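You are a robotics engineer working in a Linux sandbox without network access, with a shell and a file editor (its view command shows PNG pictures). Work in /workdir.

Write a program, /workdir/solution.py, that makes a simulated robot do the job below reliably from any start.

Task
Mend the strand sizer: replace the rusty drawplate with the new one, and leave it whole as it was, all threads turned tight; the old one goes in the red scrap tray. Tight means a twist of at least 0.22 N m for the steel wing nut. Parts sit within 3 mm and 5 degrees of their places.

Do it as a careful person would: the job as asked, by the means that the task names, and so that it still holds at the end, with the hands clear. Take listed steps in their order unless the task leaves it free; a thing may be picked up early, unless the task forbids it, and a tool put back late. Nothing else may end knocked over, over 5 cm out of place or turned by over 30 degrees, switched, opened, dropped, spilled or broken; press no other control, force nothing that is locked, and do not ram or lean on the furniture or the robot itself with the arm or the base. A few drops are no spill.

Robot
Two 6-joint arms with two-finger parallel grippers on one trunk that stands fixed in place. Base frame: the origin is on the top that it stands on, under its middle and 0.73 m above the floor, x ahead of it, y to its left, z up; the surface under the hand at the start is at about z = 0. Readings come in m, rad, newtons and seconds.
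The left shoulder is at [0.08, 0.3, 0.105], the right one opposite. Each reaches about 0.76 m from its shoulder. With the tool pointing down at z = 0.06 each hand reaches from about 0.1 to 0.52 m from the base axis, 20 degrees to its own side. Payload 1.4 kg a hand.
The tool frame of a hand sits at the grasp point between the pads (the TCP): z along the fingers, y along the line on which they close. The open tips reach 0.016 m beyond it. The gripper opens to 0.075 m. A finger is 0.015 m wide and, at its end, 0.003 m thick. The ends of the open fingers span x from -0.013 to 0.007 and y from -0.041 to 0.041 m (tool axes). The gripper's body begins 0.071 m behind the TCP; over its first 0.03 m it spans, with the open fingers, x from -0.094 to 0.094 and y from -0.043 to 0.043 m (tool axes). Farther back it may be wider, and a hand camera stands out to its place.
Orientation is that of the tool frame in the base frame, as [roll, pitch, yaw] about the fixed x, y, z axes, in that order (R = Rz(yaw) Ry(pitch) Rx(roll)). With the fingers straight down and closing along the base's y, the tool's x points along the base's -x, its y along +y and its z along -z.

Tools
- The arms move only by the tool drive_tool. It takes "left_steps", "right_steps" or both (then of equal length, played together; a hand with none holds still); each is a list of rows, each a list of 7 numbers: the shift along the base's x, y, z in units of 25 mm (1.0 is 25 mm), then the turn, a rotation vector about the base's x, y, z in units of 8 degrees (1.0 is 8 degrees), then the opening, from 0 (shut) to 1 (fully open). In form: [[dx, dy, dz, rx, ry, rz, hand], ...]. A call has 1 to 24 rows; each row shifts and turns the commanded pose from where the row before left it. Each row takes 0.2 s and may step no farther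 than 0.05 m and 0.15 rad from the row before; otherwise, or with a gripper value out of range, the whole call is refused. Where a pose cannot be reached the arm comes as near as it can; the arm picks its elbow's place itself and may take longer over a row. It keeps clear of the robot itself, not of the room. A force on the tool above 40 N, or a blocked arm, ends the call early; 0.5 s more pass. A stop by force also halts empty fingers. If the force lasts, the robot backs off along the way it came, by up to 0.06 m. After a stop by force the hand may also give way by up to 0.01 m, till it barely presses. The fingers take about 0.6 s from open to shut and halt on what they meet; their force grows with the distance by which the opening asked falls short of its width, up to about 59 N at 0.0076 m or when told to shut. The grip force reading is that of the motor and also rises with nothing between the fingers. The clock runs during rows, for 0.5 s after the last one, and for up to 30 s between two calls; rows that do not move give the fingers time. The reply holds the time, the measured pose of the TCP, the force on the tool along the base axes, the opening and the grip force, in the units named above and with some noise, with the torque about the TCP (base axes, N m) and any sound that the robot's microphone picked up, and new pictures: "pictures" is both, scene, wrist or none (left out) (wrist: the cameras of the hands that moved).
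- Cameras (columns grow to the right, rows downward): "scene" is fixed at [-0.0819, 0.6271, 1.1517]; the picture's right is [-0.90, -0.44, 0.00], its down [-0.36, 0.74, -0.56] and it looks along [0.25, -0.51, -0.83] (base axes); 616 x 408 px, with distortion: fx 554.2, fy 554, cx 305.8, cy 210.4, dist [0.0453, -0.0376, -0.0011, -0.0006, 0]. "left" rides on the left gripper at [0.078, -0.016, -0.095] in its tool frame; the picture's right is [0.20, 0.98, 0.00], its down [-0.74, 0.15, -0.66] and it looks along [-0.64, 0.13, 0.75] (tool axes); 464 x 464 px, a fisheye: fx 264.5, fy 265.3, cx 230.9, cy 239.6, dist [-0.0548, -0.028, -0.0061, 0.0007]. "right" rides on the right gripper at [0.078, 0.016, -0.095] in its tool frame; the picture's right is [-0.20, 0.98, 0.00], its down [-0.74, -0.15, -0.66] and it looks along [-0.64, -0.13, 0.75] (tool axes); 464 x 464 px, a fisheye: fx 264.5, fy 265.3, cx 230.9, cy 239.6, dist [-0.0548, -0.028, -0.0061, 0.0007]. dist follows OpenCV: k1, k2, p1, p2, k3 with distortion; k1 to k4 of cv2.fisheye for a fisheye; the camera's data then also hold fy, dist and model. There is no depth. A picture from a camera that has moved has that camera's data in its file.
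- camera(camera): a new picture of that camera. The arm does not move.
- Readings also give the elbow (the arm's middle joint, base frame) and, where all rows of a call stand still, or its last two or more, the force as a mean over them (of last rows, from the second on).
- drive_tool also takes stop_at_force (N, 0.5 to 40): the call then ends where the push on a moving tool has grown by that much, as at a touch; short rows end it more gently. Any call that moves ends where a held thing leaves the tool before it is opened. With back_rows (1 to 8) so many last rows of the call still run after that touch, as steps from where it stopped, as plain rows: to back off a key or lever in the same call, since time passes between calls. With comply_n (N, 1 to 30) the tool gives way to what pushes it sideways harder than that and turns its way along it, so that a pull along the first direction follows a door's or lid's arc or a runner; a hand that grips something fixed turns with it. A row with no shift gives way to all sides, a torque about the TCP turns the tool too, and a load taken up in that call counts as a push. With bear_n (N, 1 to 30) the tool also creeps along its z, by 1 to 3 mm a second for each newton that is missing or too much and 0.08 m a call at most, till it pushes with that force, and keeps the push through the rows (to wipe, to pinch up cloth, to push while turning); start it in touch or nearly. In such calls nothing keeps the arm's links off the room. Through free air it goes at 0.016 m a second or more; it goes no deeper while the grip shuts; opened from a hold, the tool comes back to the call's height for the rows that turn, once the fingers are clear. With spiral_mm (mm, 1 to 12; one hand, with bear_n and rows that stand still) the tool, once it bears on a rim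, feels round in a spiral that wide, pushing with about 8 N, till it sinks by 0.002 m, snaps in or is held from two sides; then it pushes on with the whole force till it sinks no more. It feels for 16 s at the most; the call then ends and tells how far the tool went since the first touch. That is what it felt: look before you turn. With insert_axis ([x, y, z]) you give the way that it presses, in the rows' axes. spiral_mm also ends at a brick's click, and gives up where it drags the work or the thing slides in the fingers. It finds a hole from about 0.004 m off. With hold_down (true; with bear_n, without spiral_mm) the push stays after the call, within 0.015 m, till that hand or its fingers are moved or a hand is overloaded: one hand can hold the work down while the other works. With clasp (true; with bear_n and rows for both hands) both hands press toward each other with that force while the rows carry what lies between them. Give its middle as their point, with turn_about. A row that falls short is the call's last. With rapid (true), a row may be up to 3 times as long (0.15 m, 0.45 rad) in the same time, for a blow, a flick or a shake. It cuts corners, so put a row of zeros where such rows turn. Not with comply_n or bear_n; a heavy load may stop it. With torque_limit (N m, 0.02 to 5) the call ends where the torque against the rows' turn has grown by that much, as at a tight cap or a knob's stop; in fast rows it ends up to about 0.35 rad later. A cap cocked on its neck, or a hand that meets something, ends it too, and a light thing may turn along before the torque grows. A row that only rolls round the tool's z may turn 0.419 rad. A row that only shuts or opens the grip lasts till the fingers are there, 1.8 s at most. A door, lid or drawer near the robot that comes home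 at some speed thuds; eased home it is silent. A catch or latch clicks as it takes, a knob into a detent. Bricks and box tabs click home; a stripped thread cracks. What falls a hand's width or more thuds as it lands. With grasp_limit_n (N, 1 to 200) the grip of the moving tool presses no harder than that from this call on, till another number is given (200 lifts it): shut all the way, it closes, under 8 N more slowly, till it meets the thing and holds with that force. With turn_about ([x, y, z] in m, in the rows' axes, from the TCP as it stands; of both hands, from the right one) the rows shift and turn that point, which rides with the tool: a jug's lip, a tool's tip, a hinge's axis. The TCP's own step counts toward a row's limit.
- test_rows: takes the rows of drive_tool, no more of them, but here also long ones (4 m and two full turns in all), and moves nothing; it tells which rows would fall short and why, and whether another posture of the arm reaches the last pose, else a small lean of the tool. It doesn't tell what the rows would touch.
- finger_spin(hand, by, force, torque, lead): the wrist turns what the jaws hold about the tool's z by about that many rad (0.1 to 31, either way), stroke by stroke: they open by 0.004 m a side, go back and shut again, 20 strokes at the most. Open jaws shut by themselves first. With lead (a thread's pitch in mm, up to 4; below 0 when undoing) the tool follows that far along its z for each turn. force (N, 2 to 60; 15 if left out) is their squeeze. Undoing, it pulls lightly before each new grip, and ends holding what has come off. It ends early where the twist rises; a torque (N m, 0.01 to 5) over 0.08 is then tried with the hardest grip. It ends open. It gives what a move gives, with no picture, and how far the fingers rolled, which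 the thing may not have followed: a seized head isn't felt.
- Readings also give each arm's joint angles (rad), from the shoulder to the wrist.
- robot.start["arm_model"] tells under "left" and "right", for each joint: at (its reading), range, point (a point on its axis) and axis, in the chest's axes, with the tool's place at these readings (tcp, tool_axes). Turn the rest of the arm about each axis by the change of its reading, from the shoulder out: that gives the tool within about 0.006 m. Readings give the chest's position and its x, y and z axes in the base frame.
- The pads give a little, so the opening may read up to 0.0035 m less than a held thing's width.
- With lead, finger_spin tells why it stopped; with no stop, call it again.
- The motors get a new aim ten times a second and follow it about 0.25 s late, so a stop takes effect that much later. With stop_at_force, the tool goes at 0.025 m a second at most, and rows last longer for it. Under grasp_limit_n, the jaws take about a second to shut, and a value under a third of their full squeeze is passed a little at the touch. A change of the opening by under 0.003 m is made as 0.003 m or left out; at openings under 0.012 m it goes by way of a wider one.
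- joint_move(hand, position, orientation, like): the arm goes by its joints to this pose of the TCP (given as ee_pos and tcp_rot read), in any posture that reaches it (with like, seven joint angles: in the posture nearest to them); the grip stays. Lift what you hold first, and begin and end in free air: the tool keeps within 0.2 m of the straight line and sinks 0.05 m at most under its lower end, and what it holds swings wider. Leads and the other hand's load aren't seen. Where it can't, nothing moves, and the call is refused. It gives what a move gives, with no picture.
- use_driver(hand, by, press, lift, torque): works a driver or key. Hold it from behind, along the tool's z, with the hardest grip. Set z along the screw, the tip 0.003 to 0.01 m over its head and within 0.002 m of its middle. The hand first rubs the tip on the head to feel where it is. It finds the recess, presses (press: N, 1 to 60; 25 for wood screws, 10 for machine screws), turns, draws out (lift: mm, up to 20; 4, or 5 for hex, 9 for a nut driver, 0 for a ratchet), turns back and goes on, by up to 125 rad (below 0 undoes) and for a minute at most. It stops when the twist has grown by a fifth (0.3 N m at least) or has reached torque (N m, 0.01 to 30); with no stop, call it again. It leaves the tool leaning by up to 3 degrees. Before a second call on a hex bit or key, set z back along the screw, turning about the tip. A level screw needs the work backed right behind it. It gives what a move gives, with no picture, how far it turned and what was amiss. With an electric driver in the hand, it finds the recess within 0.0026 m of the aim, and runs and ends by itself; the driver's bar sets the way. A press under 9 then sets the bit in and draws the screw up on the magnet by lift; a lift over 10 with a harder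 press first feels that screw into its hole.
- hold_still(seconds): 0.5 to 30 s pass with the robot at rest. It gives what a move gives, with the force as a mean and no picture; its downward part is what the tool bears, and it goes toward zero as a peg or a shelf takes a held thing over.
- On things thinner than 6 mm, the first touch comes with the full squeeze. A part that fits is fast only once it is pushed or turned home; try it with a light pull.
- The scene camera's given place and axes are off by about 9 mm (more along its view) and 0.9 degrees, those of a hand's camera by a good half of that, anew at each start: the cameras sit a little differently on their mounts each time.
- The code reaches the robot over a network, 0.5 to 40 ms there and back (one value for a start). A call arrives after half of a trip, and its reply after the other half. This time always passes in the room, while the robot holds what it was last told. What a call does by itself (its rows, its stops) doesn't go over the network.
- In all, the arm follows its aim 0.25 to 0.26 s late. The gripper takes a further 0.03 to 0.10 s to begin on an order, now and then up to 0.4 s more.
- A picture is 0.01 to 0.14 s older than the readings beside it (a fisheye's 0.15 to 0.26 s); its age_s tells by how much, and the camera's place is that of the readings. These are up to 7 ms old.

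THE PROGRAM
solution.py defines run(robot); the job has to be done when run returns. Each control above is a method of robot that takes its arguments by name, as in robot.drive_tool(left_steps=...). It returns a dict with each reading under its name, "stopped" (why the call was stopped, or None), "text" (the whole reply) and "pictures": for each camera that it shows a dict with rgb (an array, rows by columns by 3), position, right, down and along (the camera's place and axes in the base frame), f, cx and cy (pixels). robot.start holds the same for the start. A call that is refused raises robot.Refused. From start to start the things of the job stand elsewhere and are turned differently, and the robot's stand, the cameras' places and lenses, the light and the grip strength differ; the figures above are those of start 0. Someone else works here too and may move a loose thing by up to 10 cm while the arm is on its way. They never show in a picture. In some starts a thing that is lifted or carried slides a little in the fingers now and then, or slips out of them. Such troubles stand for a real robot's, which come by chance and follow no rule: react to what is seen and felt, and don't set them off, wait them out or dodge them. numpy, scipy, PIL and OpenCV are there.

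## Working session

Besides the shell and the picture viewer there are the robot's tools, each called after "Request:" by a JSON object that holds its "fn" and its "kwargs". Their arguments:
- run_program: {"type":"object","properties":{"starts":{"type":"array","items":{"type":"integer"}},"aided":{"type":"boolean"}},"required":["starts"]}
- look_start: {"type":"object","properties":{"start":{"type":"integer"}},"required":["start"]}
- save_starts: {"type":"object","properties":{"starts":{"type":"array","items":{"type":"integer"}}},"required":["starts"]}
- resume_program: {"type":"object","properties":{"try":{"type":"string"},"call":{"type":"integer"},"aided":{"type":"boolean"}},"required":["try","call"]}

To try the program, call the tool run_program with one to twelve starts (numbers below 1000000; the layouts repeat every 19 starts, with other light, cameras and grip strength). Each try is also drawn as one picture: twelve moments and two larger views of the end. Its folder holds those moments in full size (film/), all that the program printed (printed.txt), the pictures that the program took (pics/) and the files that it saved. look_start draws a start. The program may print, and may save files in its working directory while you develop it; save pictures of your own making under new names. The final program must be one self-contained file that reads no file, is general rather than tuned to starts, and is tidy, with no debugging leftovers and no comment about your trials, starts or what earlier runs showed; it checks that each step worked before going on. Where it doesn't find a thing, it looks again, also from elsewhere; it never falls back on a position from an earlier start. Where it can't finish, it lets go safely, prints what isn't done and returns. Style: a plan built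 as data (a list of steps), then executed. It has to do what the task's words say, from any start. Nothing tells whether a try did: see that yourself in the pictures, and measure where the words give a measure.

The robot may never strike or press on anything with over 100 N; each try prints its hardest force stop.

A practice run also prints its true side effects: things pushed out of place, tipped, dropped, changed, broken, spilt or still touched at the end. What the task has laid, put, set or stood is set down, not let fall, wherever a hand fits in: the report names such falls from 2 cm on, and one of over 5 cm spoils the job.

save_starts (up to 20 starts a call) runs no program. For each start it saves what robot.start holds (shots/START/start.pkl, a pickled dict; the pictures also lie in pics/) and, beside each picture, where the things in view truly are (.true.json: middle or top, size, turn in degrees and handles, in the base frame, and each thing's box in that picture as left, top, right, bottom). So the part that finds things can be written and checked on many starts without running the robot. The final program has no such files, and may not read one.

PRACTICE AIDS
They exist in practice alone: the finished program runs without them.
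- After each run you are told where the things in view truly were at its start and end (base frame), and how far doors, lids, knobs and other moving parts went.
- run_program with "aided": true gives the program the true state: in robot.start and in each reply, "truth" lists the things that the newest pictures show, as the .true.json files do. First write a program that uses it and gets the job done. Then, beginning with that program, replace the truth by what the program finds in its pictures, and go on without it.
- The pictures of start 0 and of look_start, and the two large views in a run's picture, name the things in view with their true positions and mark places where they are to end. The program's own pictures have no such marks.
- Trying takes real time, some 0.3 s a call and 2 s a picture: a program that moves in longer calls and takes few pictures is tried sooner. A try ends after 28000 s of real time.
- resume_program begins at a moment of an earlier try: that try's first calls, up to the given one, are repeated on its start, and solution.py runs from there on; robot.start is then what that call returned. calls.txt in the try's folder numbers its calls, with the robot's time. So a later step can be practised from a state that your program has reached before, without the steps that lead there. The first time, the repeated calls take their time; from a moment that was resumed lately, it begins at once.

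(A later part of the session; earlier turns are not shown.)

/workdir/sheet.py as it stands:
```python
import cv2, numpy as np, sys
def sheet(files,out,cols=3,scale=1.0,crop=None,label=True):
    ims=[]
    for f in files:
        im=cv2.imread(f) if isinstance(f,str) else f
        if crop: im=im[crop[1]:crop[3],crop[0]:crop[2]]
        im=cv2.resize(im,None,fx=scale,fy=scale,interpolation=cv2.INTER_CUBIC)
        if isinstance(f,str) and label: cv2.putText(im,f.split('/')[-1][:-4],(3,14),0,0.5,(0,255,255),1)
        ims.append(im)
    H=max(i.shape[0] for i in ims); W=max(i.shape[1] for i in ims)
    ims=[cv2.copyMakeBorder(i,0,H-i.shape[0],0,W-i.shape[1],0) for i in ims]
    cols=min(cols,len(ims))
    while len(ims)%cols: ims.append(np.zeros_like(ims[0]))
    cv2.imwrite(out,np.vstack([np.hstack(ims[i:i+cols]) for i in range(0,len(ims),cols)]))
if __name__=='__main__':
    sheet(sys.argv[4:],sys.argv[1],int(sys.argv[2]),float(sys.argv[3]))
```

```bash
cd /workdir && sed -n 470,882p src/g_job.py
```

```text
        for lean in np.repeat(np.arange(0, 91, 6), 2) * DEG:
            reach, height = part.size[2] * np.sin(lean), np.clip(part.size[2] * np.cos(lean) - 20 * MM, 6 * MM, tips)
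            gap = 12 * MM + 63 * MM * np.sin(lean) ** 2
            shift = way * stand[:3, 0] * (reach + 2 * MM - gap / 2) * (lean > 0) + EZ * (height - tips)
            aims.append(arm.aim_for(shifted(start, shift)))
            gaps.append(gap / 0.075)
        arm.load, part.place = None, stand @ pose((way * 1.5 * MM, 0, 1.5 * MM), rot(EY * way * np.pi / 2))
        arm.unhindered(arm.drive(aims, gaps))
        arm.unhindered(arm.move(shifted(arm.tool, EZ * 0.06), stride=0.015))

    @staticmethod
    def stance(part, grasp, held):
        """How a held part can be set down: upright, or as nearly so as the hand can lean. A flat plate stays flat."""
        tool, hand = inv(held), hand_points(grasp.width + 6 * MM)
        if part.thin:
            flat = part.laid(rot(EY * np.sign(tool[0, 2]) * np.pi / 2))
            return shifted(flat, EZ * max(0, -carry(flat @ tool, hand)[:, 2].min())) if grasp.makeshift else pose()
        lean, axis = np.arccos(np.clip(-tool[2, 2], -1, 1)), unit(np.cross(EZ, tool[:3, 2]))
        for most in np.arange(55 if part.round else 42, -1, -5) * DEG:
            place = part.laid(rot(axis * max(lean - most, 0)))
            if (carry(place @ tool, hand)[:, 2] > 0.1 * (TIP - hand[:, 2]) - MM).all():
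                break
        return place

    def bare_places(self, arm, part, grasp, held, stance, reserved, span):
        """Places on bare bench for a part in this stance, those close to its home first."""
        bench = self.bench
        room, charted = bench.elbow_room(reserved), bench.charted()
        cells, lean = GRID[::4, ::4].reshape(-1, 3), slant(stance @ inv(held))
        offsets = (cells - arm.shoulder)[:, :2]
        usable = (at_cells(room, cells) > 25 * MM) & (abs(np.linalg.norm(offsets, axis=1) - 0.28) < span - 0.03 * lean)
        usable &= (bench.ahead(cells) > 0.09) & (np.linalg.norm(cells, axis=1) < WORKPLACE)
        cells, azimuths, options = cells[usable], heading(offsets[usable].T), []
        way = np.linalg.norm((cells - part.home[:3, 3])[:, :2], axis=1)
        if self.stretched(arm, part):
            way += 3 * (np.linalg.norm((cells - self.nearest(part.home[:3, 3]).shoulder)[:, :2], axis=1) - 0.38).clip(0)
        for yaw in np.arange(-180, 180, 30 if part.round and lean < 0.3 else 15) * DEG:
            place = spin(yaw) @ stance
            tool = place @ inv(held)
            least = at_cells(room, cells[:, None] + carry(place, part.points)).min(1)
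            hand = swept([tool], grasp.opening)[hand_points(0)[:, 2] > -0.11]
            known = at_cells(charted, cells[:, None] + hand).all(1)
            roll = abs(wrap(arm.polar(tool)[2] + arm.azimuth(tool[:3, 3]) - azimuths))
            inward = -lean * np.cos(heading(tool[:3, 2]) - azimuths)
            cost = way - 2 * least.clip(0, 0.04) + 0.01 * roll + 0.05 * inward
            good = known & (least > 12 * MM) & (roll < 100 * DEG) & (inward < 0.2)
            if part is bench.new:  # so that this hand can take it by the end that serves to pass it on
                good &= abs(wrap(heading(place[:3, 1] * arm.shoulder[1]) - azimuths)) < 105 * DEG
            options += [(value, shifted(place, at)) for value, at in zip(cost[good], cells[good])]
        return [place for _, place in sorted(options, key=lambda option: option[0])]

    def parking(self, arm, part, grasp, held, reserved=()):
        """A place for a part with room for the hand: close by, or else farther off, or else as the part lay."""
        stance, lying = self.stance(part, grasp, held), part.laid(grasp.lay)
        wishes = (stance, list(reserved), 0.12, 18 * MM), (stance, [], 0.24, 10 * MM), (lying, [], 0.2, 10 * MM)
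        for *wish, berth in wishes:
            awkward = []
            for place in self.bare_places(arm, part, grasp, held, *wish):
                if len(awkward) > 4 or any(np.linalg.norm((place - other)[:2, 3]) < 0.04 for other in awkward):
                    continue
                tool = place @ inv(held)
                tools = [shifted(levelled(tool), EZ * 0.03), shifted(tool, EZ * 0.02), tool]
                tools += self.way_out(part, place, tool)
                room = self.bench.clearance(swept(tools, grasp.opening), part)
                if room > berth and max(map(arm.strain, tools)) < 0.1 * DEG:
                    if arm.load is not part or self.permitted(arm, tools) and not self.route(arm, tools[0])[1]:
                        return place
                    awkward.append(place)
            if awkward:
                return awkward[0]
        raise Trouble(f"there is no bare place for the {part.name}")

    def set_down(self, arm, place, leeway=6 * MM):
        """Lower the load from just above a place till it bears there."""
        arm.settle(shifted(place @ inv(arm.held), EZ * 0.015), 2 * MM)
        if self.lower(arm, place @ inv(arm.held), 8 * MM) > leeway:
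            raise Trouble(f"something is in the way of the {arm.load.name}")

    def park(self, arm):
        """Set the load down on the bench. A place is kept free for the bar; one that fails is not tried again."""
        part, bar, reserved = arm.load, self.bench.parts["clamp bar"], []
        if bar.mounted and (choice := self.choose(bar, self.freed(bar))):
            porter, grasp = choice
            reserved = [copy(bar)]
            reserved[0].place = self.parking(porter, bar, grasp, inv(grasp.tool))
        place = self.parking(arm, part, arm.grasp, arm.held, reserved)
        self.bench.shunned.append(place[:3, 3])
        self.travel(arm, shifted(levelled(place @ inv(arm.held)), EZ * 0.03))
        self.bench.look(arm)
        self.set_down(arm, place)
        self.bench.shunned.pop()
        place = arm.tool @ arm.held
        if part.thin:
            self.lay_down(arm, place[:3, 0])
        elif tipping(place) < 70 * DEG:
            self.release(arm, pose([*place[:2, 3], part.lowest(place)], upright(place)))
        else:
            self.release(arm, place)
        self.watch(arm, part)

    @staticmethod
    def freed(part, by=6 * MM):
        """A part's place straight above its home, just free of the sizer."""
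        return pose([*part.home[:2, 3], part.entry + by])

    def sidestep(self, arm):
        """Take a plate to the side of the sizer, so that it passes the studs at a distance."""
        beside = shifted(self.freed(arm.load, 10 * MM), EX * np.sign(arm.shoulder[0]) * 0.045)
        self.travel(arm, beside @ inv(arm.held))
        self.bench.look(arm)

    def square_up(self, arm):
        """Stand a plate on the sizer's base, where it cannot fall between the slack fingers, and grip it anew."""
        part, grasp = arm.load, arm.grasp
        stand = shifted(part.home, EX * np.sign(arm.shoulder[0]) * 0.031)
        self.sidestep(arm)
        arm.unhindered(arm.move(shifted(stand, EZ * 0.02) @ inv(arm.held), stride=0.015))
        self.bench.look(arm)
        self.set_down(arm, stand, 15 * MM)
        arm.relax()
        stand = upright(pose([*(arm.tool @ arm.held)[:2, 3], stand[2, 3]], arm.tool @ arm.held))
        arm.open(grasp.width + 4 * MM)
        arm.settle(stand @ grasp.tool)
        self.grip(arm, part, grasp)
        self.lift(arm, part, grasp, stand)

    @staticmethod
    def aim(arm, place, aside=0.0):
        """The tool pose that brings the load to a place, or some mm aside. A round part keeps its turn."""
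        if arm.load.round:
            place = pose(place[:3, 3], upright(arm.tool @ arm.held))
        return shifted(place, EY * aside * MM) @ inv(arm.held)

    def insert(self, arm, roll=0.0):
        """Bring the load over its place, line it up by pictures and lower it till it is seated. Where it catches,
        it is drawn up and tried anew, also a little to either side."""
        part = arm.load
        if part.thin and np.linalg.norm((arm.tool @ arm.held)[:2, 3]) > 0.01:
            self.sidestep(arm)
        over = self.freed(part, 10 * MM) @ inv(arm.held)
        self.travel(arm, arm.at_polar(over[2, 3], *arm.polar(over)[:2], roll) if part.round else over)
        entered, catch, seated = (-7 * MM, 6, 9 * MM) if part.thin else (-4 * MM, 12, 3.5 * MM)
        for aside in (0, 0, 1.5, -1.5):
            for rise, within in ((7 * MM, MM), (4 * MM, 0.6 * MM)):
                self.bench.look(arm)
                if part.thin and apart(inv(arm.grasp.tool), arm.held, 0.07) > 14 * MM:
                    raise Trouble(f"the {part.name} sits askew in the fingers")
                arm.settle(self.aim(arm, self.freed(part, rise), aside), within)
            free = arm.force[2] + catch
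            if (self.lower(arm, self.aim(arm, self.freed(part, entered), aside), 2 * MM) < MM and arm.force[2] < free
                    and self.lower(arm, self.aim(arm, part.seat)) < seated):
                return
            self.draw_up(arm)
        raise Trouble(f"the {part.name} does not go in")


# ---------------------------------------------------------------- the steps of the job

STROKE_END, WINGS_PASS = 90 * DEG, 64 * MM


class Job(Handler):

    def take_off(self, part):
        """Set a part on the bench, unless it stands there already."""
        if self.holder(part) or part.lowest(part.place) > 4 * MM or slant(part.place) > 3 * DEG:
            self.park(self.pick(part, self.freed(part)))

    def put_on(self, part):
        if not part.mounted:
            arm = self.take(part, self.freed(part), part.home)
            self.insert(arm)
            self.release(arm, part.home)
            if not self.bench.seated(self.bench.look(arm), part, part.home):
                self.bench.forget(part)
                raise Trouble(f"the {part.name} does not sit in its place")
        part.place, part.mounted = part.home, True

    def in_tray(self, part):
        corners = carry(inv(self.bench.tray.place) @ part.place, part.shape.corners)
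        return (abs(corners) < self.bench.tray.size * (0.5, 0.5, 1) + 5 * MM).all()

    def scrap(self, part):
        """Lay the plate in the tray. If it has fallen in, one try is made to lay it down anew."""
        if self.holder(part) or part.fell or not self.in_tray(part):
            part.fell = False
            arm = self.pick(part, *[self.freed(part)] * part.mounted, self.bench.tray.place)
            if np.linalg.norm(arm.tool[:2, 3]) < 0.03 and not arm.grasp.makeshift:
                self.sidestep(arm)
            self.into_tray(arm)
            self.watch(arm, part)
            if not self.in_tray(part):
                raise Trouble(f"the {part.name} does not lie in the tray")

    def into_tray(self, arm):
        tray, stance = self.bench.tray, self.stance(arm.load, arm.grasp, arm.held)
        foot = pose((0 if arm.grasp.makeshift else -24 * MM, 0, 4 * MM))
        stand = min((foot @ spin(turn) @ stance for turn in (0, np.pi)),
                    key=lambda stand: abs(arm.polar(tray.place @ stand @ inv(arm.held))[2]))
        self.travel(arm, shifted(tray.place @ stand, EZ * 0.04) @ inv(arm.held))
        view = self.bench.look(arm)
        if not self.bench.follow(view, tray):
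            self.find(tray, [view])
            raise Trouble("the tray is not where it was")
        arm.settle(shifted(tray.place @ stand, EZ * 0.03) @ inv(arm.held), 2 * MM)
        if self.lower(arm, tray.place @ stand @ inv(arm.held), 8 * MM) > 12 * MM:
            raise Trouble("the plate did not reach the tray's floor")
        self.lay_down(arm, tray.place[:3, 0], foot[2, 3])

    # ---- the wing nuts

    @staticmethod
    def on_nut(arm, part, roll):
        at = carry(part.place, part.grasps[0].tool[:3, 3])
        return arm.at_polar(at[2], *arm.polar(pose(at))[:2], roll)

    def rolling(self, arm, part, to, lead=0.0):
        """The commands that roll the hand round a stud, rising by `lead` for each rad."""
        start = arm.polar(arm.tool)[2]
        rolls = np.linspace(start, to, 2 + int(abs(to - start) / 0.402))[1:]
        return arm.way(arm.aim, [shifted(self.on_nut(arm, part, roll), EZ * lead * (roll - start)) for roll in rolls])

    def stroke(self, arm, part, to, limit):
        """Turn a gripped nut along its thread. Tells why the turn stopped short, or None."""
        start, lead = arm.polar(arm.tool)[2], PITCH / (2 * np.pi)
        stopped = arm.drive(self.rolling(arm, part, to, lead), torque_limit=limit)
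        turned = arm.polar(arm.tool)[2] - start
        part.place = shifted(part.place @ spin(turned), EZ * lead * turned)
        return stopped

    def regrip(self, arm, part, roll):
        """Open wide, roll back over the wings and take the hub again."""
        aims = [arm.aim] + self.rolling(arm, part, roll)
        arm.unhindered(arm.drive(aims, [WINGS_PASS / 0.075] * len(aims)))
        self.grip(arm, part, part.grasps[0])

    @staticmethod
    def wing_roll(arm, part, way):
        """The roll at which the fingers lie along the wings, at the start of a stroke this way round."""
        roll = heading(part.place[:3, 0]) - arm.azimuth(part.place[:3, 3])
        return wrap(roll + way * 30 * DEG, np.pi) - way * 30 * DEG

    def take_hub(self, part, way):
        """Take a nut that is on its stud by its hub. Where the wings were misjudged, a light grip finds the way."""
        arm, grasp = self.nearest(part.place[:3, 3]), part.grasps[0]
        over = self.above(part, part.place, part.place @ grasp.tool)
        self.travel(arm, shifted(self.on_nut(arm, part, self.wing_roll(arm, part, way)), over))
        arm.open(WINGS_PASS)
        self.bench.look(arm)
        roll = arm.polar(arm.tool)[2]
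        arm.settle(shifted(self.on_nut(arm, part, roll), over), 2 * MM)
        arm.unhindered(arm.creep(shifted(self.on_nut(arm, part, roll), EZ * 2 * MM), 12 * MM, stop_at_force=25))
        self.bench.follow_nut(self.bench.look(arm), part)
        for _ in range(7):
            roll = self.wing_roll(arm, part, way)
            arm.unhindered(arm.drive(self.rolling(arm, part, roll)))
            arm.settle(self.on_nut(arm, part, roll), MM)
            arm.open(0, grasp_limit_n=8)
            if arm.gap < grasp.width - 6 * MM:
                self.bench.forget(part)
                raise Trouble(f"the {part.name} is not on its stud")
            if arm.gap < grasp.width + 1.5 * MM:
                self.grip(arm, part, grasp)
                return arm
            arm.open(WINGS_PASS)
            part.place = part.place @ spin(27 * DEG)
        raise Trouble(f"the fingers do not get at the hub of the {part.name}")

    @staticmethod
    def comes_off(arm):
        """Whether the gripped nut follows a light pull."""
        start, aim = arm.tool, arm.aim
        arm.creep(shifted(start, EZ * 7 * MM), 3.5 * MM)
        if arm.tool[2, 3] - start[2, 3] > 4 * MM:
            return True
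        arm.drive(arm.line(arm.aim, aim, 7 * MM))
        return False

    def unscrew(self, part):
        if part.mounted:
            arm = self.take_hub(part, 1)
            for _ in range(20):
                stopped = self.stroke(arm, part, STROKE_END, 0.35)
                if (stopped or part.place[2, 3] > THREAD_TOP - 2 * MM) and self.comes_off(arm):
                    self.lift(arm, part, part.grasps[0], shifted(self.bench.forget(part), EZ * 6 * MM))
                    break
                arm.unhindered(stopped)
                self.regrip(arm, part, -STROKE_END)
            else:
                raise Trouble(f"the {part.name} does not come off")
        self.take_off(part)

    def start_thread(self, part):
        """Set a nut on its stud and give it half a turn, bearing on it lightly. It must then resist a pull."""
        arm = self.take(part, self.freed(part))
        self.insert(arm, STROKE_END)
        arm.relax()
        part.place = pose([*part.seat[:2, 3], arm.tool[2, 3] - arm.grasp.tool[2, 3] - MM], upright(arm.tool @ arm.held))
        self.stroke(arm, part, -STROKE_END, 0.3)
        if self.comes_off(arm):
            self.bench.forget(part)
            raise Trouble(f"the {part.name} does not catch its thread")
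        part.place[2, 3] = THREAD_TOP - PITCH / 2
        part.mounted, arm.load = True, None
        self.regrip(arm, part, STROKE_END)
        return arm

    def screw_on(self, part):
        arm = self.take_hub(part, -1) if part.mounted else self.start_thread(part)
        for _ in range(20):
            if self.stroke(arm, part, -STROKE_END, 0.3):
                break
            self.regrip(arm, part, STROKE_END)
        else:
            raise Trouble(f"the {part.name} does not get tight")
        if part.place[2, 3] > part.home[2, 3] + 3 * MM:
            raise Trouble(f"the {part.name} stopped short of its collar")
        self.tighten(arm, part)
        arm.relax()
        arm.open(part.grasps[0].width + 6 * MM, WINGS_PASS)
        arm.unhindered(arm.move(shifted(arm.tool, self.above(part, part.place, arm.tool)), stride=0.015))
        self.bench.follow_nut(self.bench.look(arm), part)

    @staticmethod
    def tighten(arm, part):
        """Turn on in small steps till the twist is well over what is asked."""
        enough = max(arm.torque[2] + 0.35, 0.5)
        for _ in range(15):
            arm.unhindered(arm.drive([arm.aim @ spin(4 * DEG)] * 3))
            print('   tz', arm.torque[2], np.degrees(arm.polar(arm.tool)[2]))  # dev
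            if arm.torque[2] > enough:
                return
        raise Trouble(f"the {part.name} does not get tight")

    # ---- going through the plan

    def clear_hands(self):
        """Bring each working hand up into free air; an empty one opens first."""
        for arm in self.arms:
            if arm.load:
                self.draw_up(arm)
            elif not arm.resting:
                arm.open(min(arm.gap + 0.02, 0.075))
                height, (azimuth, radius, *turn) = arm.tool[2, 3], arm.polar(arm.tool)
                height += np.clip(0.155 - height, 0.005, 0.05)
                arm.move(arm.at_polar(height, azimuth, max(radius, min(height, 0.15)), *turn), stride=0.015)
            if abs(arm.tool[2, 1]) > 0.5:
                arm.move(shifted(levelled(arm.tool), EZ * 0.01))

    def recover(self, afresh):
        """After a trouble: free the hands and find what is lost. To start `afresh`, a load is set down. The new
        plate would fall flat, and is gripped anew instead."""
        self.clear_hands()
        for arm in self.arms:
            if arm.load is self.bench.new and not arm.grasp.makeshift:
                self.square_up(arm)
            elif afresh and arm.load and not arm.load.thin:
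                self.park(arm)
        for part in self.bench.parts.values():
            if part.place is None and not self.holder(part) and not (part is self.bench.new and self.bench.racked):
                self.seek(part)
                if part.off_seat() < 4 * MM:
                    part.place, part.mounted = pose(part.seat[:3, 3], part.place if part.round else None), True

    def attempt(self, action, *arguments):
        """Do something, and anew after each trouble. Tells whether it is done."""
        for tried in range(16):
            try:
                if tried:
                    self.recover(afresh=tried % 3 == 0)
                action(*arguments)
                return True
            except (Trouble, self.robot.Refused, ValueError, cv2.error) as trouble:
                print(f"Trouble: {trouble}")
                import traceback; traceback.print_exc() if not isinstance(trouble, Trouble) else 0  # dev
        return False

    def let_go(self):
        """Set down what is held, and draw both hands back."""
        self.clear_hands()
        for arm in self.arms:
            if arm.load:
                self.park(arm)
        self.withdraw()


PLAN = [
    ("survey", None),
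    ("unscrew", "right wing nut"),
    ("unscrew", "left wing nut"),
    ("take_off", "left collar"),
    ("take_off", "right collar"),
    ("take_off", "clamp bar"),
    ("scrap", "rusty plate"),
    ("put_on", "new plate"),
    ("put_on", "clamp bar"),
    ("put_on", "right collar"),
    ("put_on", "left collar"),
    ("screw_on", "left wing nut"),
    ("screw_on", "right wing nut"),
    ("withdraw", None),
]


def run(robot):
    job = Job(robot)
    for index, (step, name) in enumerate(PLAN):
        if not job.attempt(getattr(job, step), *([job.bench.parts[name]] if name else [])):
            job.attempt(job.let_go)
            left = (" ".join(filter(None, entry)).replace("_", " ") for entry in PLAN[index:])
            print("Not done:", "; ".join(left))
            return
    print("The sizer is mended, and the rusty plate lies in the scrap tray.")
```

```bash
cd /workdir && cat tmp/off.py; cat tmp/q254.py; sed -n 325,345p runs/052_start275/calls.txt | cut -c1-200; ls runs/052_start275/pics | grep right.png | sed -n '60,130p' | tr '\n' ' '
```

```text
import sys,json,glob; sys.path[:0]=['/workdir']
from dv import *
from g_job import *
from PIL import Image
def load(p):
    s=json.load(open(p+'.json')); s['rgb']=np.array(Image.open(p+'.png').convert('RGB')); return View(s)
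NOM={'right':pose((0.078,0.016,-0.095),Rotation.from_matrix(np.column_stack([[-0.20,0.98,0],[-0.74,-0.15,-0.66],[-0.64,-0.13,0.75]])).as_matrix()),
     'left':pose((0.078,-0.016,-0.095),Rotation.from_matrix(np.column_stack([[0.20,0.98,0],[-0.74,0.15,-0.66],[-0.64,0.13,0.75]])).as_matrix())}
def hand_of(v,side,gap,start=None):
    h=inv(NOM[side]) if start is None else start
    return match(v,fingers(gap),h,moved_doubt(inv(h),spread(4.5*MM,0.5*DEG)),[(PALM,h)],start is None)
from off import *
R='runs/048_start254/pics/'
h=hand_of(load(R+'012_left'),'left',0.075).place
b=Bench(); b.sizer.place=pose(); b.tray.place=pose((0.02,0.26,0))
ims=[]
for n,gap in (('010',.075),('012',.075),('015',.075),('292',.003),('308',.003),('311',.003)):
    v=load(R+n+'_left'); v.pose=pose((-0.23,0.09,0))@v.read; v.doubt=spread(10*MM,3*DEG)
    v.blinds=[(fingers(gap),h),(PALM,h)]
    if gap<.01: v.blinds.append((b.parts['rusty plate'].shape,h@inv(grasps_across(50*MM,3*MM)[2].tool)))
    f=sighting(v,b.tray.looks,b.tray.place,on_top(8*MM,6*DEG,3*MM),[b.sizer],True)
    g=Fit(v,b.tray.looks,f.place,spread(3*MM,1*DEG),v.blinds,(5,3,2,1.5))
    print(n,round(f.match,2),round(f.firm,2),f.count,round(g.match,2),round(g.firm,2),g.count,mmdeg(six_of(f.found)))
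    im=canvas(v,2);drawfit(im,g);ims.append(im)
cv2.imwrite('tmp/sh.jpg',np.vstack([np.hstack(ims[:3]),np.hstack(ims[3:])])[::1,::1][::1], [1,80])
im=cv2.imread('tmp/sh.jpg');cv2.imwrite('tmp/sh.jpg',cv2.resize(im,None,fx=.65,fy=.65,interpolation=cv2.INTER_AREA))
325 580.5 s drive_tool
326 580.5 s camera
327 584.2 s drive_tool
328 584.2 s camera
329 589.6 s drive_tool
330 593.0 s drive_tool
331 593.0 s camera
332 595.6 s drive_tool
333 595.6 s camera
334 600.0 s drive_tool
335 600.0 s camera
336 608.1 s drive_tool
337 609.0 s drive_tool
338 609.0 s camera
339 611.7 s drive_tool
340 611.7 s camera
341 614.4 s drive_tool
342 614.4 s camera
343 632.0 s drive_tool
344 633.1 s drive_tool
345 637.9 s drive_tool
452_right.png 454_right.png 456_right.png 459_right.png 461_right.png 463_right.png 466_right.png 469_right.png 471_right.png 476_right.png 478_right.png 480_right.png 483_right.png 486_right.png 488_right.png 491_right.png 493_right.png 495_right.png 499_right.png 503_right.png 506_right.png 509_right.png 513_right.png 517_right.png 519_right.png 528_right.png 534_right.png 548_right.png 590_right.png 596_right.png 598_right.png 600_right.png 603_right.png 605_right.png 607_right.png 611_right.png 613_right.png 617_right.png 620_right.png 622_right.png 635_right.png 744_right.png 747_right.png 751_right.png 754_right.png 757_right.png 813_right.png 
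```

```bash
cd /workdir && cat src/c_view.py; cat src/d_things.py
```

```text
from b_solids import *  # dev


# ---------------------------------------------------------------- pictures

CELL, SPAN = 2.5 * MM, 0.55
GRID = np.stack(np.meshgrid(*[np.arange(-SPAN, SPAN, CELL)] * 2, [0.0]), axis=-1)[:, :, 0]


class View:
    """One picture with its lens. `pose` and `doubt` tell where the camera was, `blinds` what is in its way."""

    def __init__(self, shot):
        self.fisheye = shot.get("model") == "fisheye"
        self.focal = np.array([shot["f"], shot.get("fy", shot["f"])])
        self.centre = np.array([shot["cx"], shot["cy"]])
        self.dist = np.array(shot.get("dist", np.zeros(5)), float)
        axes = np.column_stack([shot["right"], shot["down"], shot["along"]])
        self.read = pose(shot["position"], Rotation.from_matrix(axes).as_matrix())
        self.pose, self.doubt, self.blinds = self.read, spread(10 * MM, DEG), []
        self.rgb = np.asarray(shot["rgb"], np.float32)
        self.size = np.array(self.rgb.shape[1::-1])
        lit = (cv2.blur(self.rgb.max(2), (5, 5)) > 14).astype(np.uint8)
        rim = cv2.convexHull(cv2.findNonZero(lit))
        self.field = cv2.erode(cv2.fillConvexPoly(np.zeros_like(lit), rim, 1), np.ones((11, 11), np.uint8),
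                               borderValue=0)
        self.rgb *= 110 / np.median(self.rgb[self.field > 0])
        logs = np.log(cv2.GaussianBlur(self.rgb, (0, 0), 0.8) + 8)
        self.tint = np.dstack([logs[..., 0] - logs[..., 1], logs[..., 2] - logs[..., 1]])
        self.tint -= np.median(self.tint[self.field > 0], axis=0).clip(-0.45, 0.45)
        self.smooth = cv2.GaussianBlur(self.rgb, (0, 0), 0.6)

    def project(self, points):
        """Pixels of points that are given in the camera's frame."""
        k, flat, depth = self.dist, points[..., :2], points[..., 2:]
        if self.fisheye:
            radius = np.linalg.norm(flat, axis=-1, keepdims=True) + 1e-12
            angle = np.minimum(np.arctan2(radius, depth), 1.3)
            flat = flat / radius * angle * np.polyval([*k[3::-1], 1], angle ** 2)
        else:
            flat = flat / np.maximum(depth, 1e-3)
            square = np.minimum((flat ** 2).sum(-1, keepdims=True), 1)
            flat = (flat * (np.polyval([k[4], k[1], k[0], 1], square) + 2 * (flat @ k[[3, 2]])[..., None])
                    + square * k[[3, 2]])
        return flat * self.focal + self.centre

    def rays(self, pixels):
        undo = cv2.fisheye.undistortPoints if self.fisheye else cv2.undistortPoints
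        flat = undo(((pixels - self.centre) / self.focal).reshape(-1, 1, 2), np.eye(3), self.dist)
        return unit(np.column_stack([flat.reshape(-1, 2), np.ones(len(flat))]))

    @staticmethod
    def sample(image, pixels):
        grid = pixels.reshape(-1, pixels.shape[-2], 2).astype(np.float32)
        values = cv2.remap(image, grid, None, cv2.INTER_LINEAR, borderMode=cv2.BORDER_REPLICATE)
        return values.reshape(pixels.shape[:-1] + image.shape[2:])

    def shows(self, pixels):
        return (self.sample(self.field, pixels) > 0) & (abs(pixels / self.size - 0.5) < 0.495).all(-1)

    def coloured(self, colour):
        """Which pixels have one of the bright colours."""
        tint = np.array(TINT[colour])
        share = self.tint @ tint / (tint @ tint)
        aside = abs(self.tint @ (tint[::-1] * [1, -1])) / (tint @ tint)
        return ((share > 0.5) & (aside < 0.3 * share + 0.05)).astype(np.uint8)

    def among(self, things):
        """The shapes that may be in the way, with their poses in the camera's frame."""
        return self.blinds + [(thing.shape, inv(self.pose) @ thing.place) for thing in things]

    def overhead(self, image, height=0.0):
        """An image of this view, laid on a level plane and seen from above, on the cells of GRID."""
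        seen = carry(inv(self.pose), GRID + EZ * height)
        pixels = self.project(seen)
        return self.sample(image, pixels) * (self.shows(pixels) & (seen[..., 2] > 0.5 * np.linalg.norm(seen, axis=-1)))


def cast(things, rays):
    """Depth and colour of what rays from the camera meet; things are (shape, pose in the camera's frame)."""
    depth, colour = np.full(len(rays), np.inf), np.zeros(len(rays), int)
    for shape, place in things:
        reach, piece = shape.cast(inv(place)[:3, 3], rays @ place[:3, :3])
        colour = np.where(reach < depth, shape.colour[piece], colour)
        depth = np.minimum(depth, reach)
    return depth, colour


class Outline:
    """Points on the edges of a shape that the camera should see, and the colours on their two sides."""

    def __init__(self, view, shape, place, others=(), most=1000, margin=3.0):
        edges, share = shape.outline(inv(place)[:3, 3], 2.5 / view.focal[0], most)
        a, b = shape.corners[shape.ends[edges, 0]], shape.corners[shape.ends[edges, 1]]
        points = a + share[:, None] * (b - a)
        seen = carry(place, points)
        pixels = view.project(seen)
        along = unit(view.project(carry(place, points + 0.2 * MM * unit(b - a))) - pixels)
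        across = along[:, ::-1] * [-1, 1]
        keep = view.shows(pixels) & (seen[:, 2] > 0.01) if len(edges) else np.zeros(0, bool)
        colours = np.zeros((2, len(edges)), int)
        if keep.any():
            things, distance = [(shape, place), *others], np.linalg.norm(seen, axis=1)
            keep &= cast(things, unit(seen))[0] > distance - 0.5 * MM
            for side, sign in enumerate((-1, 1)):
                colours[side] = cast(things, view.rays(pixels + sign * 1.2 * across))[1]
                if others:
                    keep &= cast(others, view.rays(pixels + sign * margin * across))[0] > distance - 6 * MM
        self.view, self.edges, self.share = view, edges[keep], share[keep]
        self.points, self.across, self.colours = points[keep], across[keep], colours[:, keep]
        mirror, black = (self.colours == COLOURS.index(colour) for colour in ("steel", "black"))
        self.step = (TINTS[self.colours[1]] - TINTS[self.colours[0]]) * ~(mirror | black).any(0)[:, None]
        self.rise = black[0] * 1.0 - black[1]
        self.border = self.colours[0] != self.colours[1]

    def pixels(self, place):
        return self.view.project(carry(place, self.points))

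    def profile(self, image, pixels, offsets):
        along = self.across[:, ::-1] * [-1, 1]
        line = pixels[:, None] + offsets[:, None] * self.across[:, None]
        return sum(self.view.sample(image, line + t * along[:, None]) for t in (-1.3, 0, 1.3)) / 3

    def evidence(self, pixels, reach):
        """For offsets across each edge point: how much the picture there looks like that edge (0 to 1)."""
        offsets = np.arange(-reach - 2, reach + 2.1, 0.5)
        rgb, tint = (self.profile(image, pixels, offsets) for image in (self.view.smooth, self.view.tint))
        slope = rgb[:, 6:-2] - rgb[:, 2:-6]
        level = (rgb[:, 8:] + rgb[:, :-8]).mean(2) / 2
        contrast = np.linalg.norm(slope, axis=2) / (level + 30)
        score = contrast / (contrast + 0.25)
        size = np.linalg.norm(self.step, axis=1)
        agree = ((tint[:, 8:] - tint[:, :-8]) * self.step[:, None]).sum(2) / (size[:, None] ** 2 + 1e-6)
        score = np.where(size[:, None] > 0.2, (0.4 + 0.6 * score) * (agree * 1.6).clip(0, 1), 0.8 * score)
        score *= (self.rise[:, None] * slope.sum(2) >= 0) | (size[:, None] > 0.2)
        return offsets[4:-4], score, contrast

    def find(self, pixels, reach):
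        """Offset (px) of the picture's edge from each point, and the trust in it."""
        offsets, score, contrast = self.evidence(pixels, reach + 0.5)
        peak = (contrast[:, 1:-1] >= contrast[:, :-2]) & (contrast[:, 1:-1] > contrast[:, 2:])
        merit = peak * score[:, 1:-1] * np.exp(-0.5 * (offsets[1:-1] / (0.8 * reach)) ** 2)
        rows, best = np.arange(len(pixels)), merit.argmax(1) + 1
        before, at, after = (contrast[rows, best + k] for k in (-1, 0, 1))
        fine = (0.25 * (before - after) / np.minimum(before - 2 * at + after, -1e-6)).clip(-0.25, 0.25)
        trust = np.where(merit.max(1) > 0, ((score[rows, best] - 0.12) / 0.4).clip(0, 1), 0)
        return offsets[best] + fine, trust

    def slopes(self, place):
        """How each point's offset changes with a small motion of the shape in its own frame."""
        here = self.pixels(place)
        return np.column_stack([((self.pixels(place @ motion(d)) - here) * self.across).sum(1)
                                for d in np.eye(6) * 1e-5]) / 1e-5


class Fit:
    """Moves a shape till its edges lie on the picture's. `doubt` is the covariance of its pose (own frame).

    `count` edge points then agree. `match` is their share, `firm` their share in the direction that is worst off.
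    """

    def __init__(self, view, shape, place, doubt, others=(), reaches=(8, 5, 3, 2, 1.5)):
        start, stiff = place, np.linalg.inv(doubt)
        self.place, self.info, self.match, self.firm, self.count = place, np.zeros((6, 6)), 0.0, 0.0, 0
        for reach in reaches:
            self.outline = line = Outline(view, shape, place, others, margin=min(reach, 4) + 1)
            if len(line.points) < 8:
                return
            found, trust = line.find(line.pixels(place), reach)
            slopes, astray = line.slopes(place), six_of(inv(start) @ place)
            step = np.zeros(6)
            for scale in np.maximum(reach * np.array([0.7, 0.5, 0.35, 0.25, 0.25]), 0.45):
                weight = trust / (1 + ((found - slopes @ step) / scale) ** 2) ** 2 / max(1.5, reach) ** 2
                info = slopes.T @ (weight[:, None] * slopes)
                step = np.linalg.solve(info + stiff, slopes.T @ (weight * found) - stiff @ astray)
            place = place @ motion(step)
        good = (abs(found - slopes @ step) < 0.9) & (trust > 0.2)
        self.good = good  # dev
        self.place, self.info, self.count = place, info, int(good.sum())
        self.match = good[line.border].mean() if line.border.any() else 0.0
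        pull = slopes[line.border, :3] ** 2
        self.firm = (good[line.border] @ pull / (pull.sum(0) + 1e-3 * pull.sum() + 1e-9)).min()


def spread(shift, turn):
    return np.diag(np.r_[np.broadcast_to(shift, 3), np.broadcast_to(turn, 3)] ** 2)


def adjoint(frame):
    """Maps a small motion given in `frame` to the same motion given in its parent."""
    turn, out = frame[:3, :3], np.zeros((6, 6))
    out[:3, :3] = out[3:, 3:] = turn
    out[:3, 3:] = np.cross(frame[:3, 3], turn.T).T
    return out


def moved_doubt(frame, doubt):
    return adjoint(frame) @ doubt @ adjoint(frame).T


def likeness(line, places, width=None):
    """How well an outline lies on the picture at each of many poses; the closer the poses, the finer the test."""
    view = line.view
    pixels = view.project(np.einsum("nij,mj->nmi", places[:, :3, :3], line.points) + places[:, None, :3, 3])
    width = width or np.clip(0.5 * (pixels * line.across).sum(2).std(0).mean(), 1.5, 9)
    out, back = pixels + width * line.across, pixels - width * line.across
    size = (line.step ** 2).sum(1)
    tinted = size > 0.04
    score = np.zeros(pixels.shape[:2])
    if tinted.any():
        change = view.sample(view.tint, out[:, tinted]) - view.sample(view.tint, back[:, tinted])
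        score[:, tinted] = (1.4 * (change * line.step[tinted]).sum(2) / size[tinted]).clip(0, 1)
    if not tinted.all():
        a, b = (view.sample(view.smooth, side[:, ~tinted]).mean(2) for side in (out, back))
        change = (a - b) / ((a + b) / 2 + 30)
        change = np.where(line.rise[~tinted] != 0, change * line.rise[~tinted], 0.6 * abs(change)).clip(0)
        score[:, ~tinted] = change / (change + 0.15)
    return score.mean(1)


def search(sights, shape, doubt, rounds=5, tries=900):
    """A rough correction of a pose with a wide doubt: random ones are drawn ever closer round the best so far.

    A sight is a view, the shape's pose in the frame of its camera, and the other things in that frame.
    """
    chance = np.random.default_rng(0)
    stiff, mean, scatter = np.linalg.inv(doubt), np.zeros(6), doubt
    for _ in range(rounds):
        lines = [(Outline(view, shape, place @ motion(mean), others, 400), place) for view, place, others in sights]
        lines = [(line, place) for line, place in lines if len(line.points) >= 8]
        if not lines:
            break
        for _ in range(2):
            sixes = mean + chance.standard_normal((tries, 6)) @ np.linalg.cholesky(scatter).T
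            moves = np.tile(np.eye(4), (tries, 1, 1))
            moves[:, :3, 3], moves[:, :3, :3] = sixes[:, :3], rot(sixes[:, 3:])
            score = np.mean([likeness(line, place @ moves) for line, place in lines], axis=0)
            best = sixes[np.argsort(0.002 * ((sixes @ stiff) * sixes).sum(1) - score)[:tries // 25]]
            mean, scatter = best[:tries // 75].mean(0), 1.3 * np.cov(best.T) + 1e-4 * doubt
    return motion(mean)
from c_view import *  # dev


# ---------------------------------------------------------------- the things of the job (mm)
# The sizer's frame serves as the room's: its origin is on the bench under the sizer's middle, y runs along the
# clamp bar to the left, z up. A loose part's origin is the middle of its underside.

STUD_Y, STUD_TOP, POST_TOP, THREAD_TOP, PITCH = 74 * MM, 125 * MM, 80 * MM, 117.5 * MM, 1.25 * MM
TIP = 15.5 * MM


def chamfered(x, y, z, cut):
    return box(both(x), both(y - cut), (z,)) + box(both(x - cut), both(y), (z,))


def placed(pieces, place):
    return [(carry(place, np.array(corners) * MM) / MM, colour) for corners, colour in pieces]


FRAME = [(box(both(44.8), both(124.9), (1.5, 22.2)), "wood")]
FRAME += [(box(both(16.8), (47 * s, 91.7 * s), (22.2, 80)), "wood") for s in (-1, 1)]
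STUDS = [(drum(4, (80, 122), 74 * s, 12) + drum(2.7, (125,), 74 * s, 12), "steel") for s in (-1, 1)]
BAR = [(box(both(17), both(91.9), (0, 16)), "green")]
COLLAR = [(drum(11, (0, 14.2)), "brass")]
WING = [(8, 3.4), (10.9, 2.9), (17.2, 5.7), (24.5, 16.2), (21.3, 22.9), (13.7, 20.7), (8, 10)]
NUT = [(drum(9.45, (0, 11.3)), "steel")]
NUT += [([(r * s, y, z) for r, z in WING for y in both(1.5)], "steel") for s in (-1, 1)]
OLD_PLATE, NEW_PLATE = ([(box(both(1.5), both(55), (0, 55)), colour)] for colour in ("rust", "steel"))
# A plate's holes lie in this strip, and grow wider toward its y.
HOLES = np.array(box([0], np.arange(-40, 41), np.arange(23, 33))) * MM
# Standing on wood, the new plate mirrors it: only its top edge stands out.
NEW_PLATE_STANDING = Shape((box(both(1.5), both(55), (54.9, 55)), "grey"),
                           (box(both(1.5), both(55), (0, 54.9)), "wood"))
RACK = [(box(both(24.9), both(75), (0, 5)), "wood")]
RACK += [(box((2 * s, 13.8 * s), both(57.7), (5, 20.5)), "wood") for s in (-1, 1)]
RACKED = pose(EZ * 6 * MM)
TRAY = [(box(both(58), both(83), (0, 4)), "red")]
TRAY += [(box((57 * s, 60 * s), both(84), (0, 30)), "red") for s in (-1, 1)]
TRAY += [(box(both(60), (82 * s, 85 * s), (0, 30)), "red") for s in (-1, 1)]
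# The tray is known by its silhouette alone, so the rim is bevelled: its inner and outer edges look alike.
TRAY_HULL = [(chamfered(57.7, 83, 1, 7) + chamfered(60.1, 84.6, 28, 7) + chamfered(59.6, 84.1, 28.5, 7), "red")]
# The leaflet stands like a tent. It is given a berth at its ends, and more at its ridge, where the wrist passes.
LEAFLET_FOOT = np.array([96.5, 210]) * MM
LEAFLET = [(box(both(96.5), both(210), [0]) + box([0], both(210), [268]), "grey")]
LEAFLET_BERTH = [(box(both(max(96.5 - 0.36 * z, 55)), both(235 + z / 5), (z, z + 30)), "grey")
                 for z in range(0, 270, 30)]
ROBOT = [(drum(48, (0, 70)), "black"), (drum(26, (70, 600)), "black")]
ROBOT += [(box((15, 105), (255 * s, 345 * s), (0, 240)), "black") for s in (-1, 1)]
ROBOT += [(box((22, 98), (198 * s, 402 * s), (0, 5)), "black") for s in (-1, 1)]

# A finger's cross-sections in the tool's frame: z, x from, x to, y from, y to.
FINGER = np.array([(15.4, -6.7, 5.1, 0, 2.9), (-10.7, -29.2, 5.1, 0.6, 7.35), (-54.4, -61.6, 5.5, 3.6, 25.1)])
PALM = Shape((box((-90, 15), both(75), (-130, -50)), "black"))


def finger_cuts(gap, side, sections=FINGER):
    return [box((a, b), side * (gap / MM / 2 + np.array([c, d])), (z,)) for z, a, b, c, d in sections]


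def fingers(gap):
    cuts = [finger_cuts(gap, side) for side in (-1, 1)]
    return Shape(*[(finger[k] + finger[k + 1], "black") for finger in cuts for k in (0, 1)])


def finger_edges(gap):
    """Points along the edges of the fingers' ends."""
    return np.vstack([np.linspace(*finger_cuts(gap, side)[:2], 20).reshape(-1, 3) for side in (-1, 1)]) * MM


def hand_points(gap):
    """Points all over the hand, in the tool's frame: the fingers with a wide berth, its body, wrist and camera."""
    points = []
    for t in np.linspace(0, 1, 9):
        ys = gap / MM / 2 + np.array([3.6 * t, 2.9 + 24 * t])
        points += box(np.linspace(-6.7 - 87.3 * t, 5.3, 2 + int(4 * t)), (*ys, *-ys), (15.4 - 81.4 * t,))
    points += box(np.linspace(-94, 7, 6), np.linspace(-50, 50, 6), (-66,))
    points += box((-94, -44, 7), (-50, 0, 50), np.arange(-100, -230, -30))
    points += box((35, 62, 92), (-30, 0, 30), (-82, -115))
    return np.array(points) * MM


class Thing:
    """Something on the bench: its shape, how it looks, the room that it is given, and its pose if that is known."""

    def __init__(self, name, pieces, place=None, looks=None, berth=None):
        self.name, self.pieces, self.place, self.colour = name, pieces, place, pieces[0][1]
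        self.shape, self.looks, self.berth = (Shape(*(solid or pieces)) for solid in (pieces, looks, berth))
        self.low, self.high = (np.array([edge(corners, axis=0) for corners, _ in self.berth.pieces]) * MM
                               for edge in (np.min, np.max))
        self.size, self.middle = self.high.max(0) - self.low.min(0), (self.high.max(0) + self.low.min(0)) / 2
        # A nut mirrors what is round it and has thin wings: less of it shows, and only at the right turn.
        self.likeness, self.wobble = (0.42, np.arange(-20, 21, 10) * DEG) if pieces is NUT else (0.6, [0])

    def distance(self, points):
        """How far points are from the boxes round the thing's pieces."""
        inside = carry(inv(self.place), points)[..., None, :]
        return np.linalg.norm(inside - inside.clip(self.low, self.high), axis=-1).min(-1)

    def doubt(self, place, shift, turn, rise, tip=0.2 * DEG):
        """The doubt of a pose on a level top, in the thing's own frame."""
        return moved_doubt(pose(self.middle, inv(place)), spread([shift, shift, rise], [tip, tip, turn]))

    def laid(self, turn):
        """The pose in which the thing, turned like this, touches a level top with its middle over the origin."""
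        corners = carry(pose(turn=turn), self.shape.corners - self.middle)
        return pose(-EZ * corners[:, 2].min(), turn) @ pose(-self.middle)


class Grasp:
    """The tool's pose in a part's frame, and the part's width there.

    A makeshift grasp only serves to set up a part that lies turned as `lay` tells.
    """

    def __init__(self, tool, width, makeshift=0.0, spare=21 * MM, lay=np.eye(3)):
        self.tool, self.width, self.makeshift, self.lay = tool, width, makeshift, lay
        self.opening = min(width + spare, 0.075)


class Part(Thing):
    """A part that belongs at `home`, sinks to `seat` by its weight, and is free once its underside is above `entry`.

    `rests` are the ways in which it can lie: a turn, and after how many degrees round the vertical it looks the same.
    `pinches` are for a part that lies anyhow: the line on which the fingers close, a point on it, the width there,
    and how far the fingertips go beyond that line.
    """

    def __init__(self, name, pieces, bores, home, entry, grasps, rests, pinches):
        super().__init__(name, pieces, pose(home), pieces + bores)
        self.home, self.entry, self.grasps, self.rests, self.pinches = pose(home), entry, grasps, rests, pinches
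        self.seat, self.mounted, self.fell, self.last_place = self.home, True, False, self.home
        self.tried, self.tries = [], 0
        self.round, self.thin = self.size.max() < 0.06, self.size.min() < 0.005
        corners = self.shape.corners
        self.points = np.linspace(corners, corners * (1, -1, 1), 1 if self.round else 15).reshape(-1, 3)

    last_known = property(lambda self: carry(self.last_place, self.middle))

    def lowest(self, place):
        return carry(place, self.shape.corners)[:, 2].min()

    def off_seat(self):
        """How far the part is from its seat, whichever way round it is."""
        middle = np.linalg.norm(carry(self.place, self.middle) - carry(self.seat, self.middle))
        turn = slant(self.place) if self.round else max(slant(self.place), abs(self.place[1, 0]))
        return middle + turn * self.size.max() / 2

    def makeshifts(self):
        """Grasps from above for the part as it lies."""
        down = -self.place[2, :3]
        for rank, (across, at, width, deepest) in enumerate(self.pinches):
            along, shorts = unit(down - across * (across @ down)), np.linspace(0, max(deepest, 2), 4)
            for y, pitch, short in product((-across, across), (0, -15, 15, -30, 30, -40, 40), shorts):
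                z = rot(across * pitch * DEG) @ along
                tool = pose(at + z * ((deepest - short) * MM - TIP), np.column_stack([np.cross(y, z), y, z]))
                if z @ down > 0.72 and not self.shape.holds(carry(tool, finger_edges((width + 1) * MM))).any():
                    for spare in (21, 9):
                        cost = 2 + 0.6 * rank + 0.01 * abs(pitch) + 0.3 * short + 0.04 * (21 - spare)
                        yield Grasp(tool, width * MM, cost, spare * MM, self.place[:3, :3])


def grasps_across(hold, width):
    """Grasps across a long part: at its middle or a little aside, upright or leaning along it."""
    return [Grasp(downward((0, -way * aside * MM, hold), way * np.pi / 2, lean * DEG, way * np.pi / 2), width)
            for way in (-1, 1) for aside in (0, 15) for lean in (-10, -5, 0, 5, 10, 15)]


def nut(name, y):
    grasps = [Grasp(downward(EZ * 19.5 * MM, yaw), 19 * MM) for yaw in (0, np.pi)]
    rests = [(np.eye(3), 180), (rot(EX * 121 * DEG), 360)]
    rests += [(rot(EX * 90 * DEG) @ rot(EZ * roll * DEG), 360) for roll in (-19, 0, 19)]
    pinches = [(EZ, EZ * 5.6 * MM, 11.3, -0.5), (EY, EZ * 5.6 * MM, 19, 2), (EX, EZ * 16.2 * MM, 49, 8)]
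    part = Part(name, NUT, [(drum(4.1, (-0.1, 11.4)), "black")], (0, y, 110 * MM), STUD_TOP, grasps, rests, pinches)
    part.place, part.seat = part.home @ spin(np.pi / 2), pose((0, y, THREAD_TOP))
    return part


def collar(name, y):
    grasps = [Grasp(downward(EZ * 19.5 * MM, yaw * DEG), 21.4 * MM) for yaw in range(0, 360, 30)]
    rests = [(np.eye(3), 1), (rot(EX * 90 * DEG), 180)]
    pinches = [(EZ, EZ * 7.1 * MM, 14.2, -0.5), (EX, EZ * 7.1 * MM, 21.4, 6)]
    return Part(name, COLLAR, [], (0, y, 96 * MM), STUD_TOP, grasps, rests, pinches)


def bar(name):
    bores = [(drum(4.7, (-0.1, 16.1), y), "black") for y in both(74)]
    rests = [(np.eye(3), 180), (rot(EY * 90 * DEG), 180)]
    pinches = [(across, np.array([0, y, 8]) * MM, width, depth)
               for y in (0, -30, 30) for across, width, depth in ((EX, 34, 5), (EZ, 16, 0))]
    return Part(name, BAR, bores, (0, 0, POST_TOP), STUD_TOP, grasps_across(19.5 * MM, 34 * MM), rests, pinches)


def plate(name, pieces, asides):
    rests = [(np.eye(3), 180), (rot(EY * 90 * DEG), 180)]
    pinches = [(EZ, np.array([0, y, 27.5]) * MM, 55, 4.5) for y in asides]
    return Part(name, pieces, [], (0, 0, 24.3 * MM), POST_TOP, grasps_across(50 * MM, 3 * MM), rests, pinches)
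```

```bash
cd /workdir && ls runs/052_start275/ && cat runs/052_start275/*.txt | grep -v "drive_tool\|camera$" | head -60; ls runs/052_start275/pics | grep right.png | awk -F_ '$1>=320 && $1<=510' | tr '\n' ' '; cat runs/052_start275/pics/333_right.json; cat dv.py
```

```text
calls.txt
film
film.png
pics
printed.txt
solution.py
9 19.6 s test_rows
12 23.7 s test_rows
15 27.4 s test_rows
23 40.0 s test_rows
243 433.7 s test_rows
244 433.8 s test_rows
245 433.9 s test_rows
256 446.4 s test_rows
499 961.4 s test_rows
500 961.5 s test_rows
501 961.6 s test_rows
502 963.0 s test_rows
513 974.6 s test_rows
Trouble: the right collar has slipped out of the fingers
Trouble: the new plate is not where it was
Trouble: the new plate is not where it was
Trouble: no hand gets at the new plate
Trouble: the new plate is not where it was
Trouble: the new plate is not where it was
Trouble: no hand gets at the new plate
Trouble: the right collar is not where it was
The sizer is mended, and the rusty plate lies in the scrap tray.
333_right.png 338_right.png 340_right.png 342_right.png 346_right.png 348_right.png 350_right.png 353_right.png 355_right.png 357_right.png 362_right.png 368_right.png 370_right.png 372_right.png 375_right.png 377_right.png 380_right.png 383_right.png 385_right.png 387_right.png 393_right.png 395_right.png 397_right.png 400_right.png 402_right.png 404_right.png 408_right.png 410_right.png 412_right.png 416_right.png 423_right.png 425_right.png 427_right.png 430_right.png 432_right.png 434_right.png 437_right.png 439_right.png 441_right.png 446_right.png 452_right.png 454_right.png 456_right.png 459_right.png 461_right.png 463_right.png 466_right.png 469_right.png 471_right.png 476_right.png 478_right.png 480_right.png 483_right.png 486_right.png 488_right.png 491_right.png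 493_right.png 495_right.png 499_right.png 503_right.png 506_right.png 509_right.png {"position": [0.2892, -0.3107, 0.1619], "right": [-0.9604, 0.2733, 0.0537], "down": [0.222, 0.6348, 0.7401], "along": [0.1683, 0.7227, -0.6704], "f": 264.5, "cx": 230.9, "cy": 239.6, "fy": 265.3, "dist": [-0.0548, -0.028, -0.0061, 0.0007], "model": "fisheye", "age_s": 0.178}import sys; sys.path[:0]=['/workdir/src','/workdir']
import pickle, time
from c_view import *
from sheet import sheet
np.set_printoptions(precision=2,suppress=True,linewidth=170)
def toolpose(r,h): return pose(r[h+'_ee_pos'],Rotation.from_euler('xyz',r[h+'_tcp_rot']).as_matrix())
def canvas(view,s=2): return cv2.resize(np.clip(view.rgb[...,::-1],0,255).astype(np.uint8),None,fx=s,fy=s,interpolation=cv2.INTER_CUBIC)
def dots(im,px,col,s=2,r=1):
    for p in px: cv2.circle(im,tuple(np.round(((p+.5)*s-.5)*16).astype(int).tolist()),int(r*16),col,-1,cv2.LINE_AA,4)
def drawshape(im,view,shape,place,others=(),col=(255,0,255),s=2,r=0.7):
    o=Outline(view,shape,place,others,margin=0.5); dots(im,o.pixels(place),col,s,r)
def drawfit(im,f,s=2,r=0.8):
    if not hasattr(f,'good'): return
    px=f.outline.pixels(f.place); dots(im,px[f.good],(0,255,0),s,r); dots(im,px[~f.good],(0,0,255),s,r)
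def mmdeg(x): return np.r_[x[:3]*1000,np.degrees(x[3:])]
def label(im,t): cv2.putText(im,str(t),(3,18),0,.6,(0,255,255),2); return im
```

```bash
cd /workdir && export OMP_NUM_THREADS=1 OPENBLAS_NUM_THREADS=1 && timeout 120 python3 sheet.py tmp/s275_rack2.png 4 0.8 $(ls runs/052_start275/pics/*_right.png | awk -F'[/_]' '$5>=326 && $5<=420' | head -24) && echo ok
```

```text
ok
```

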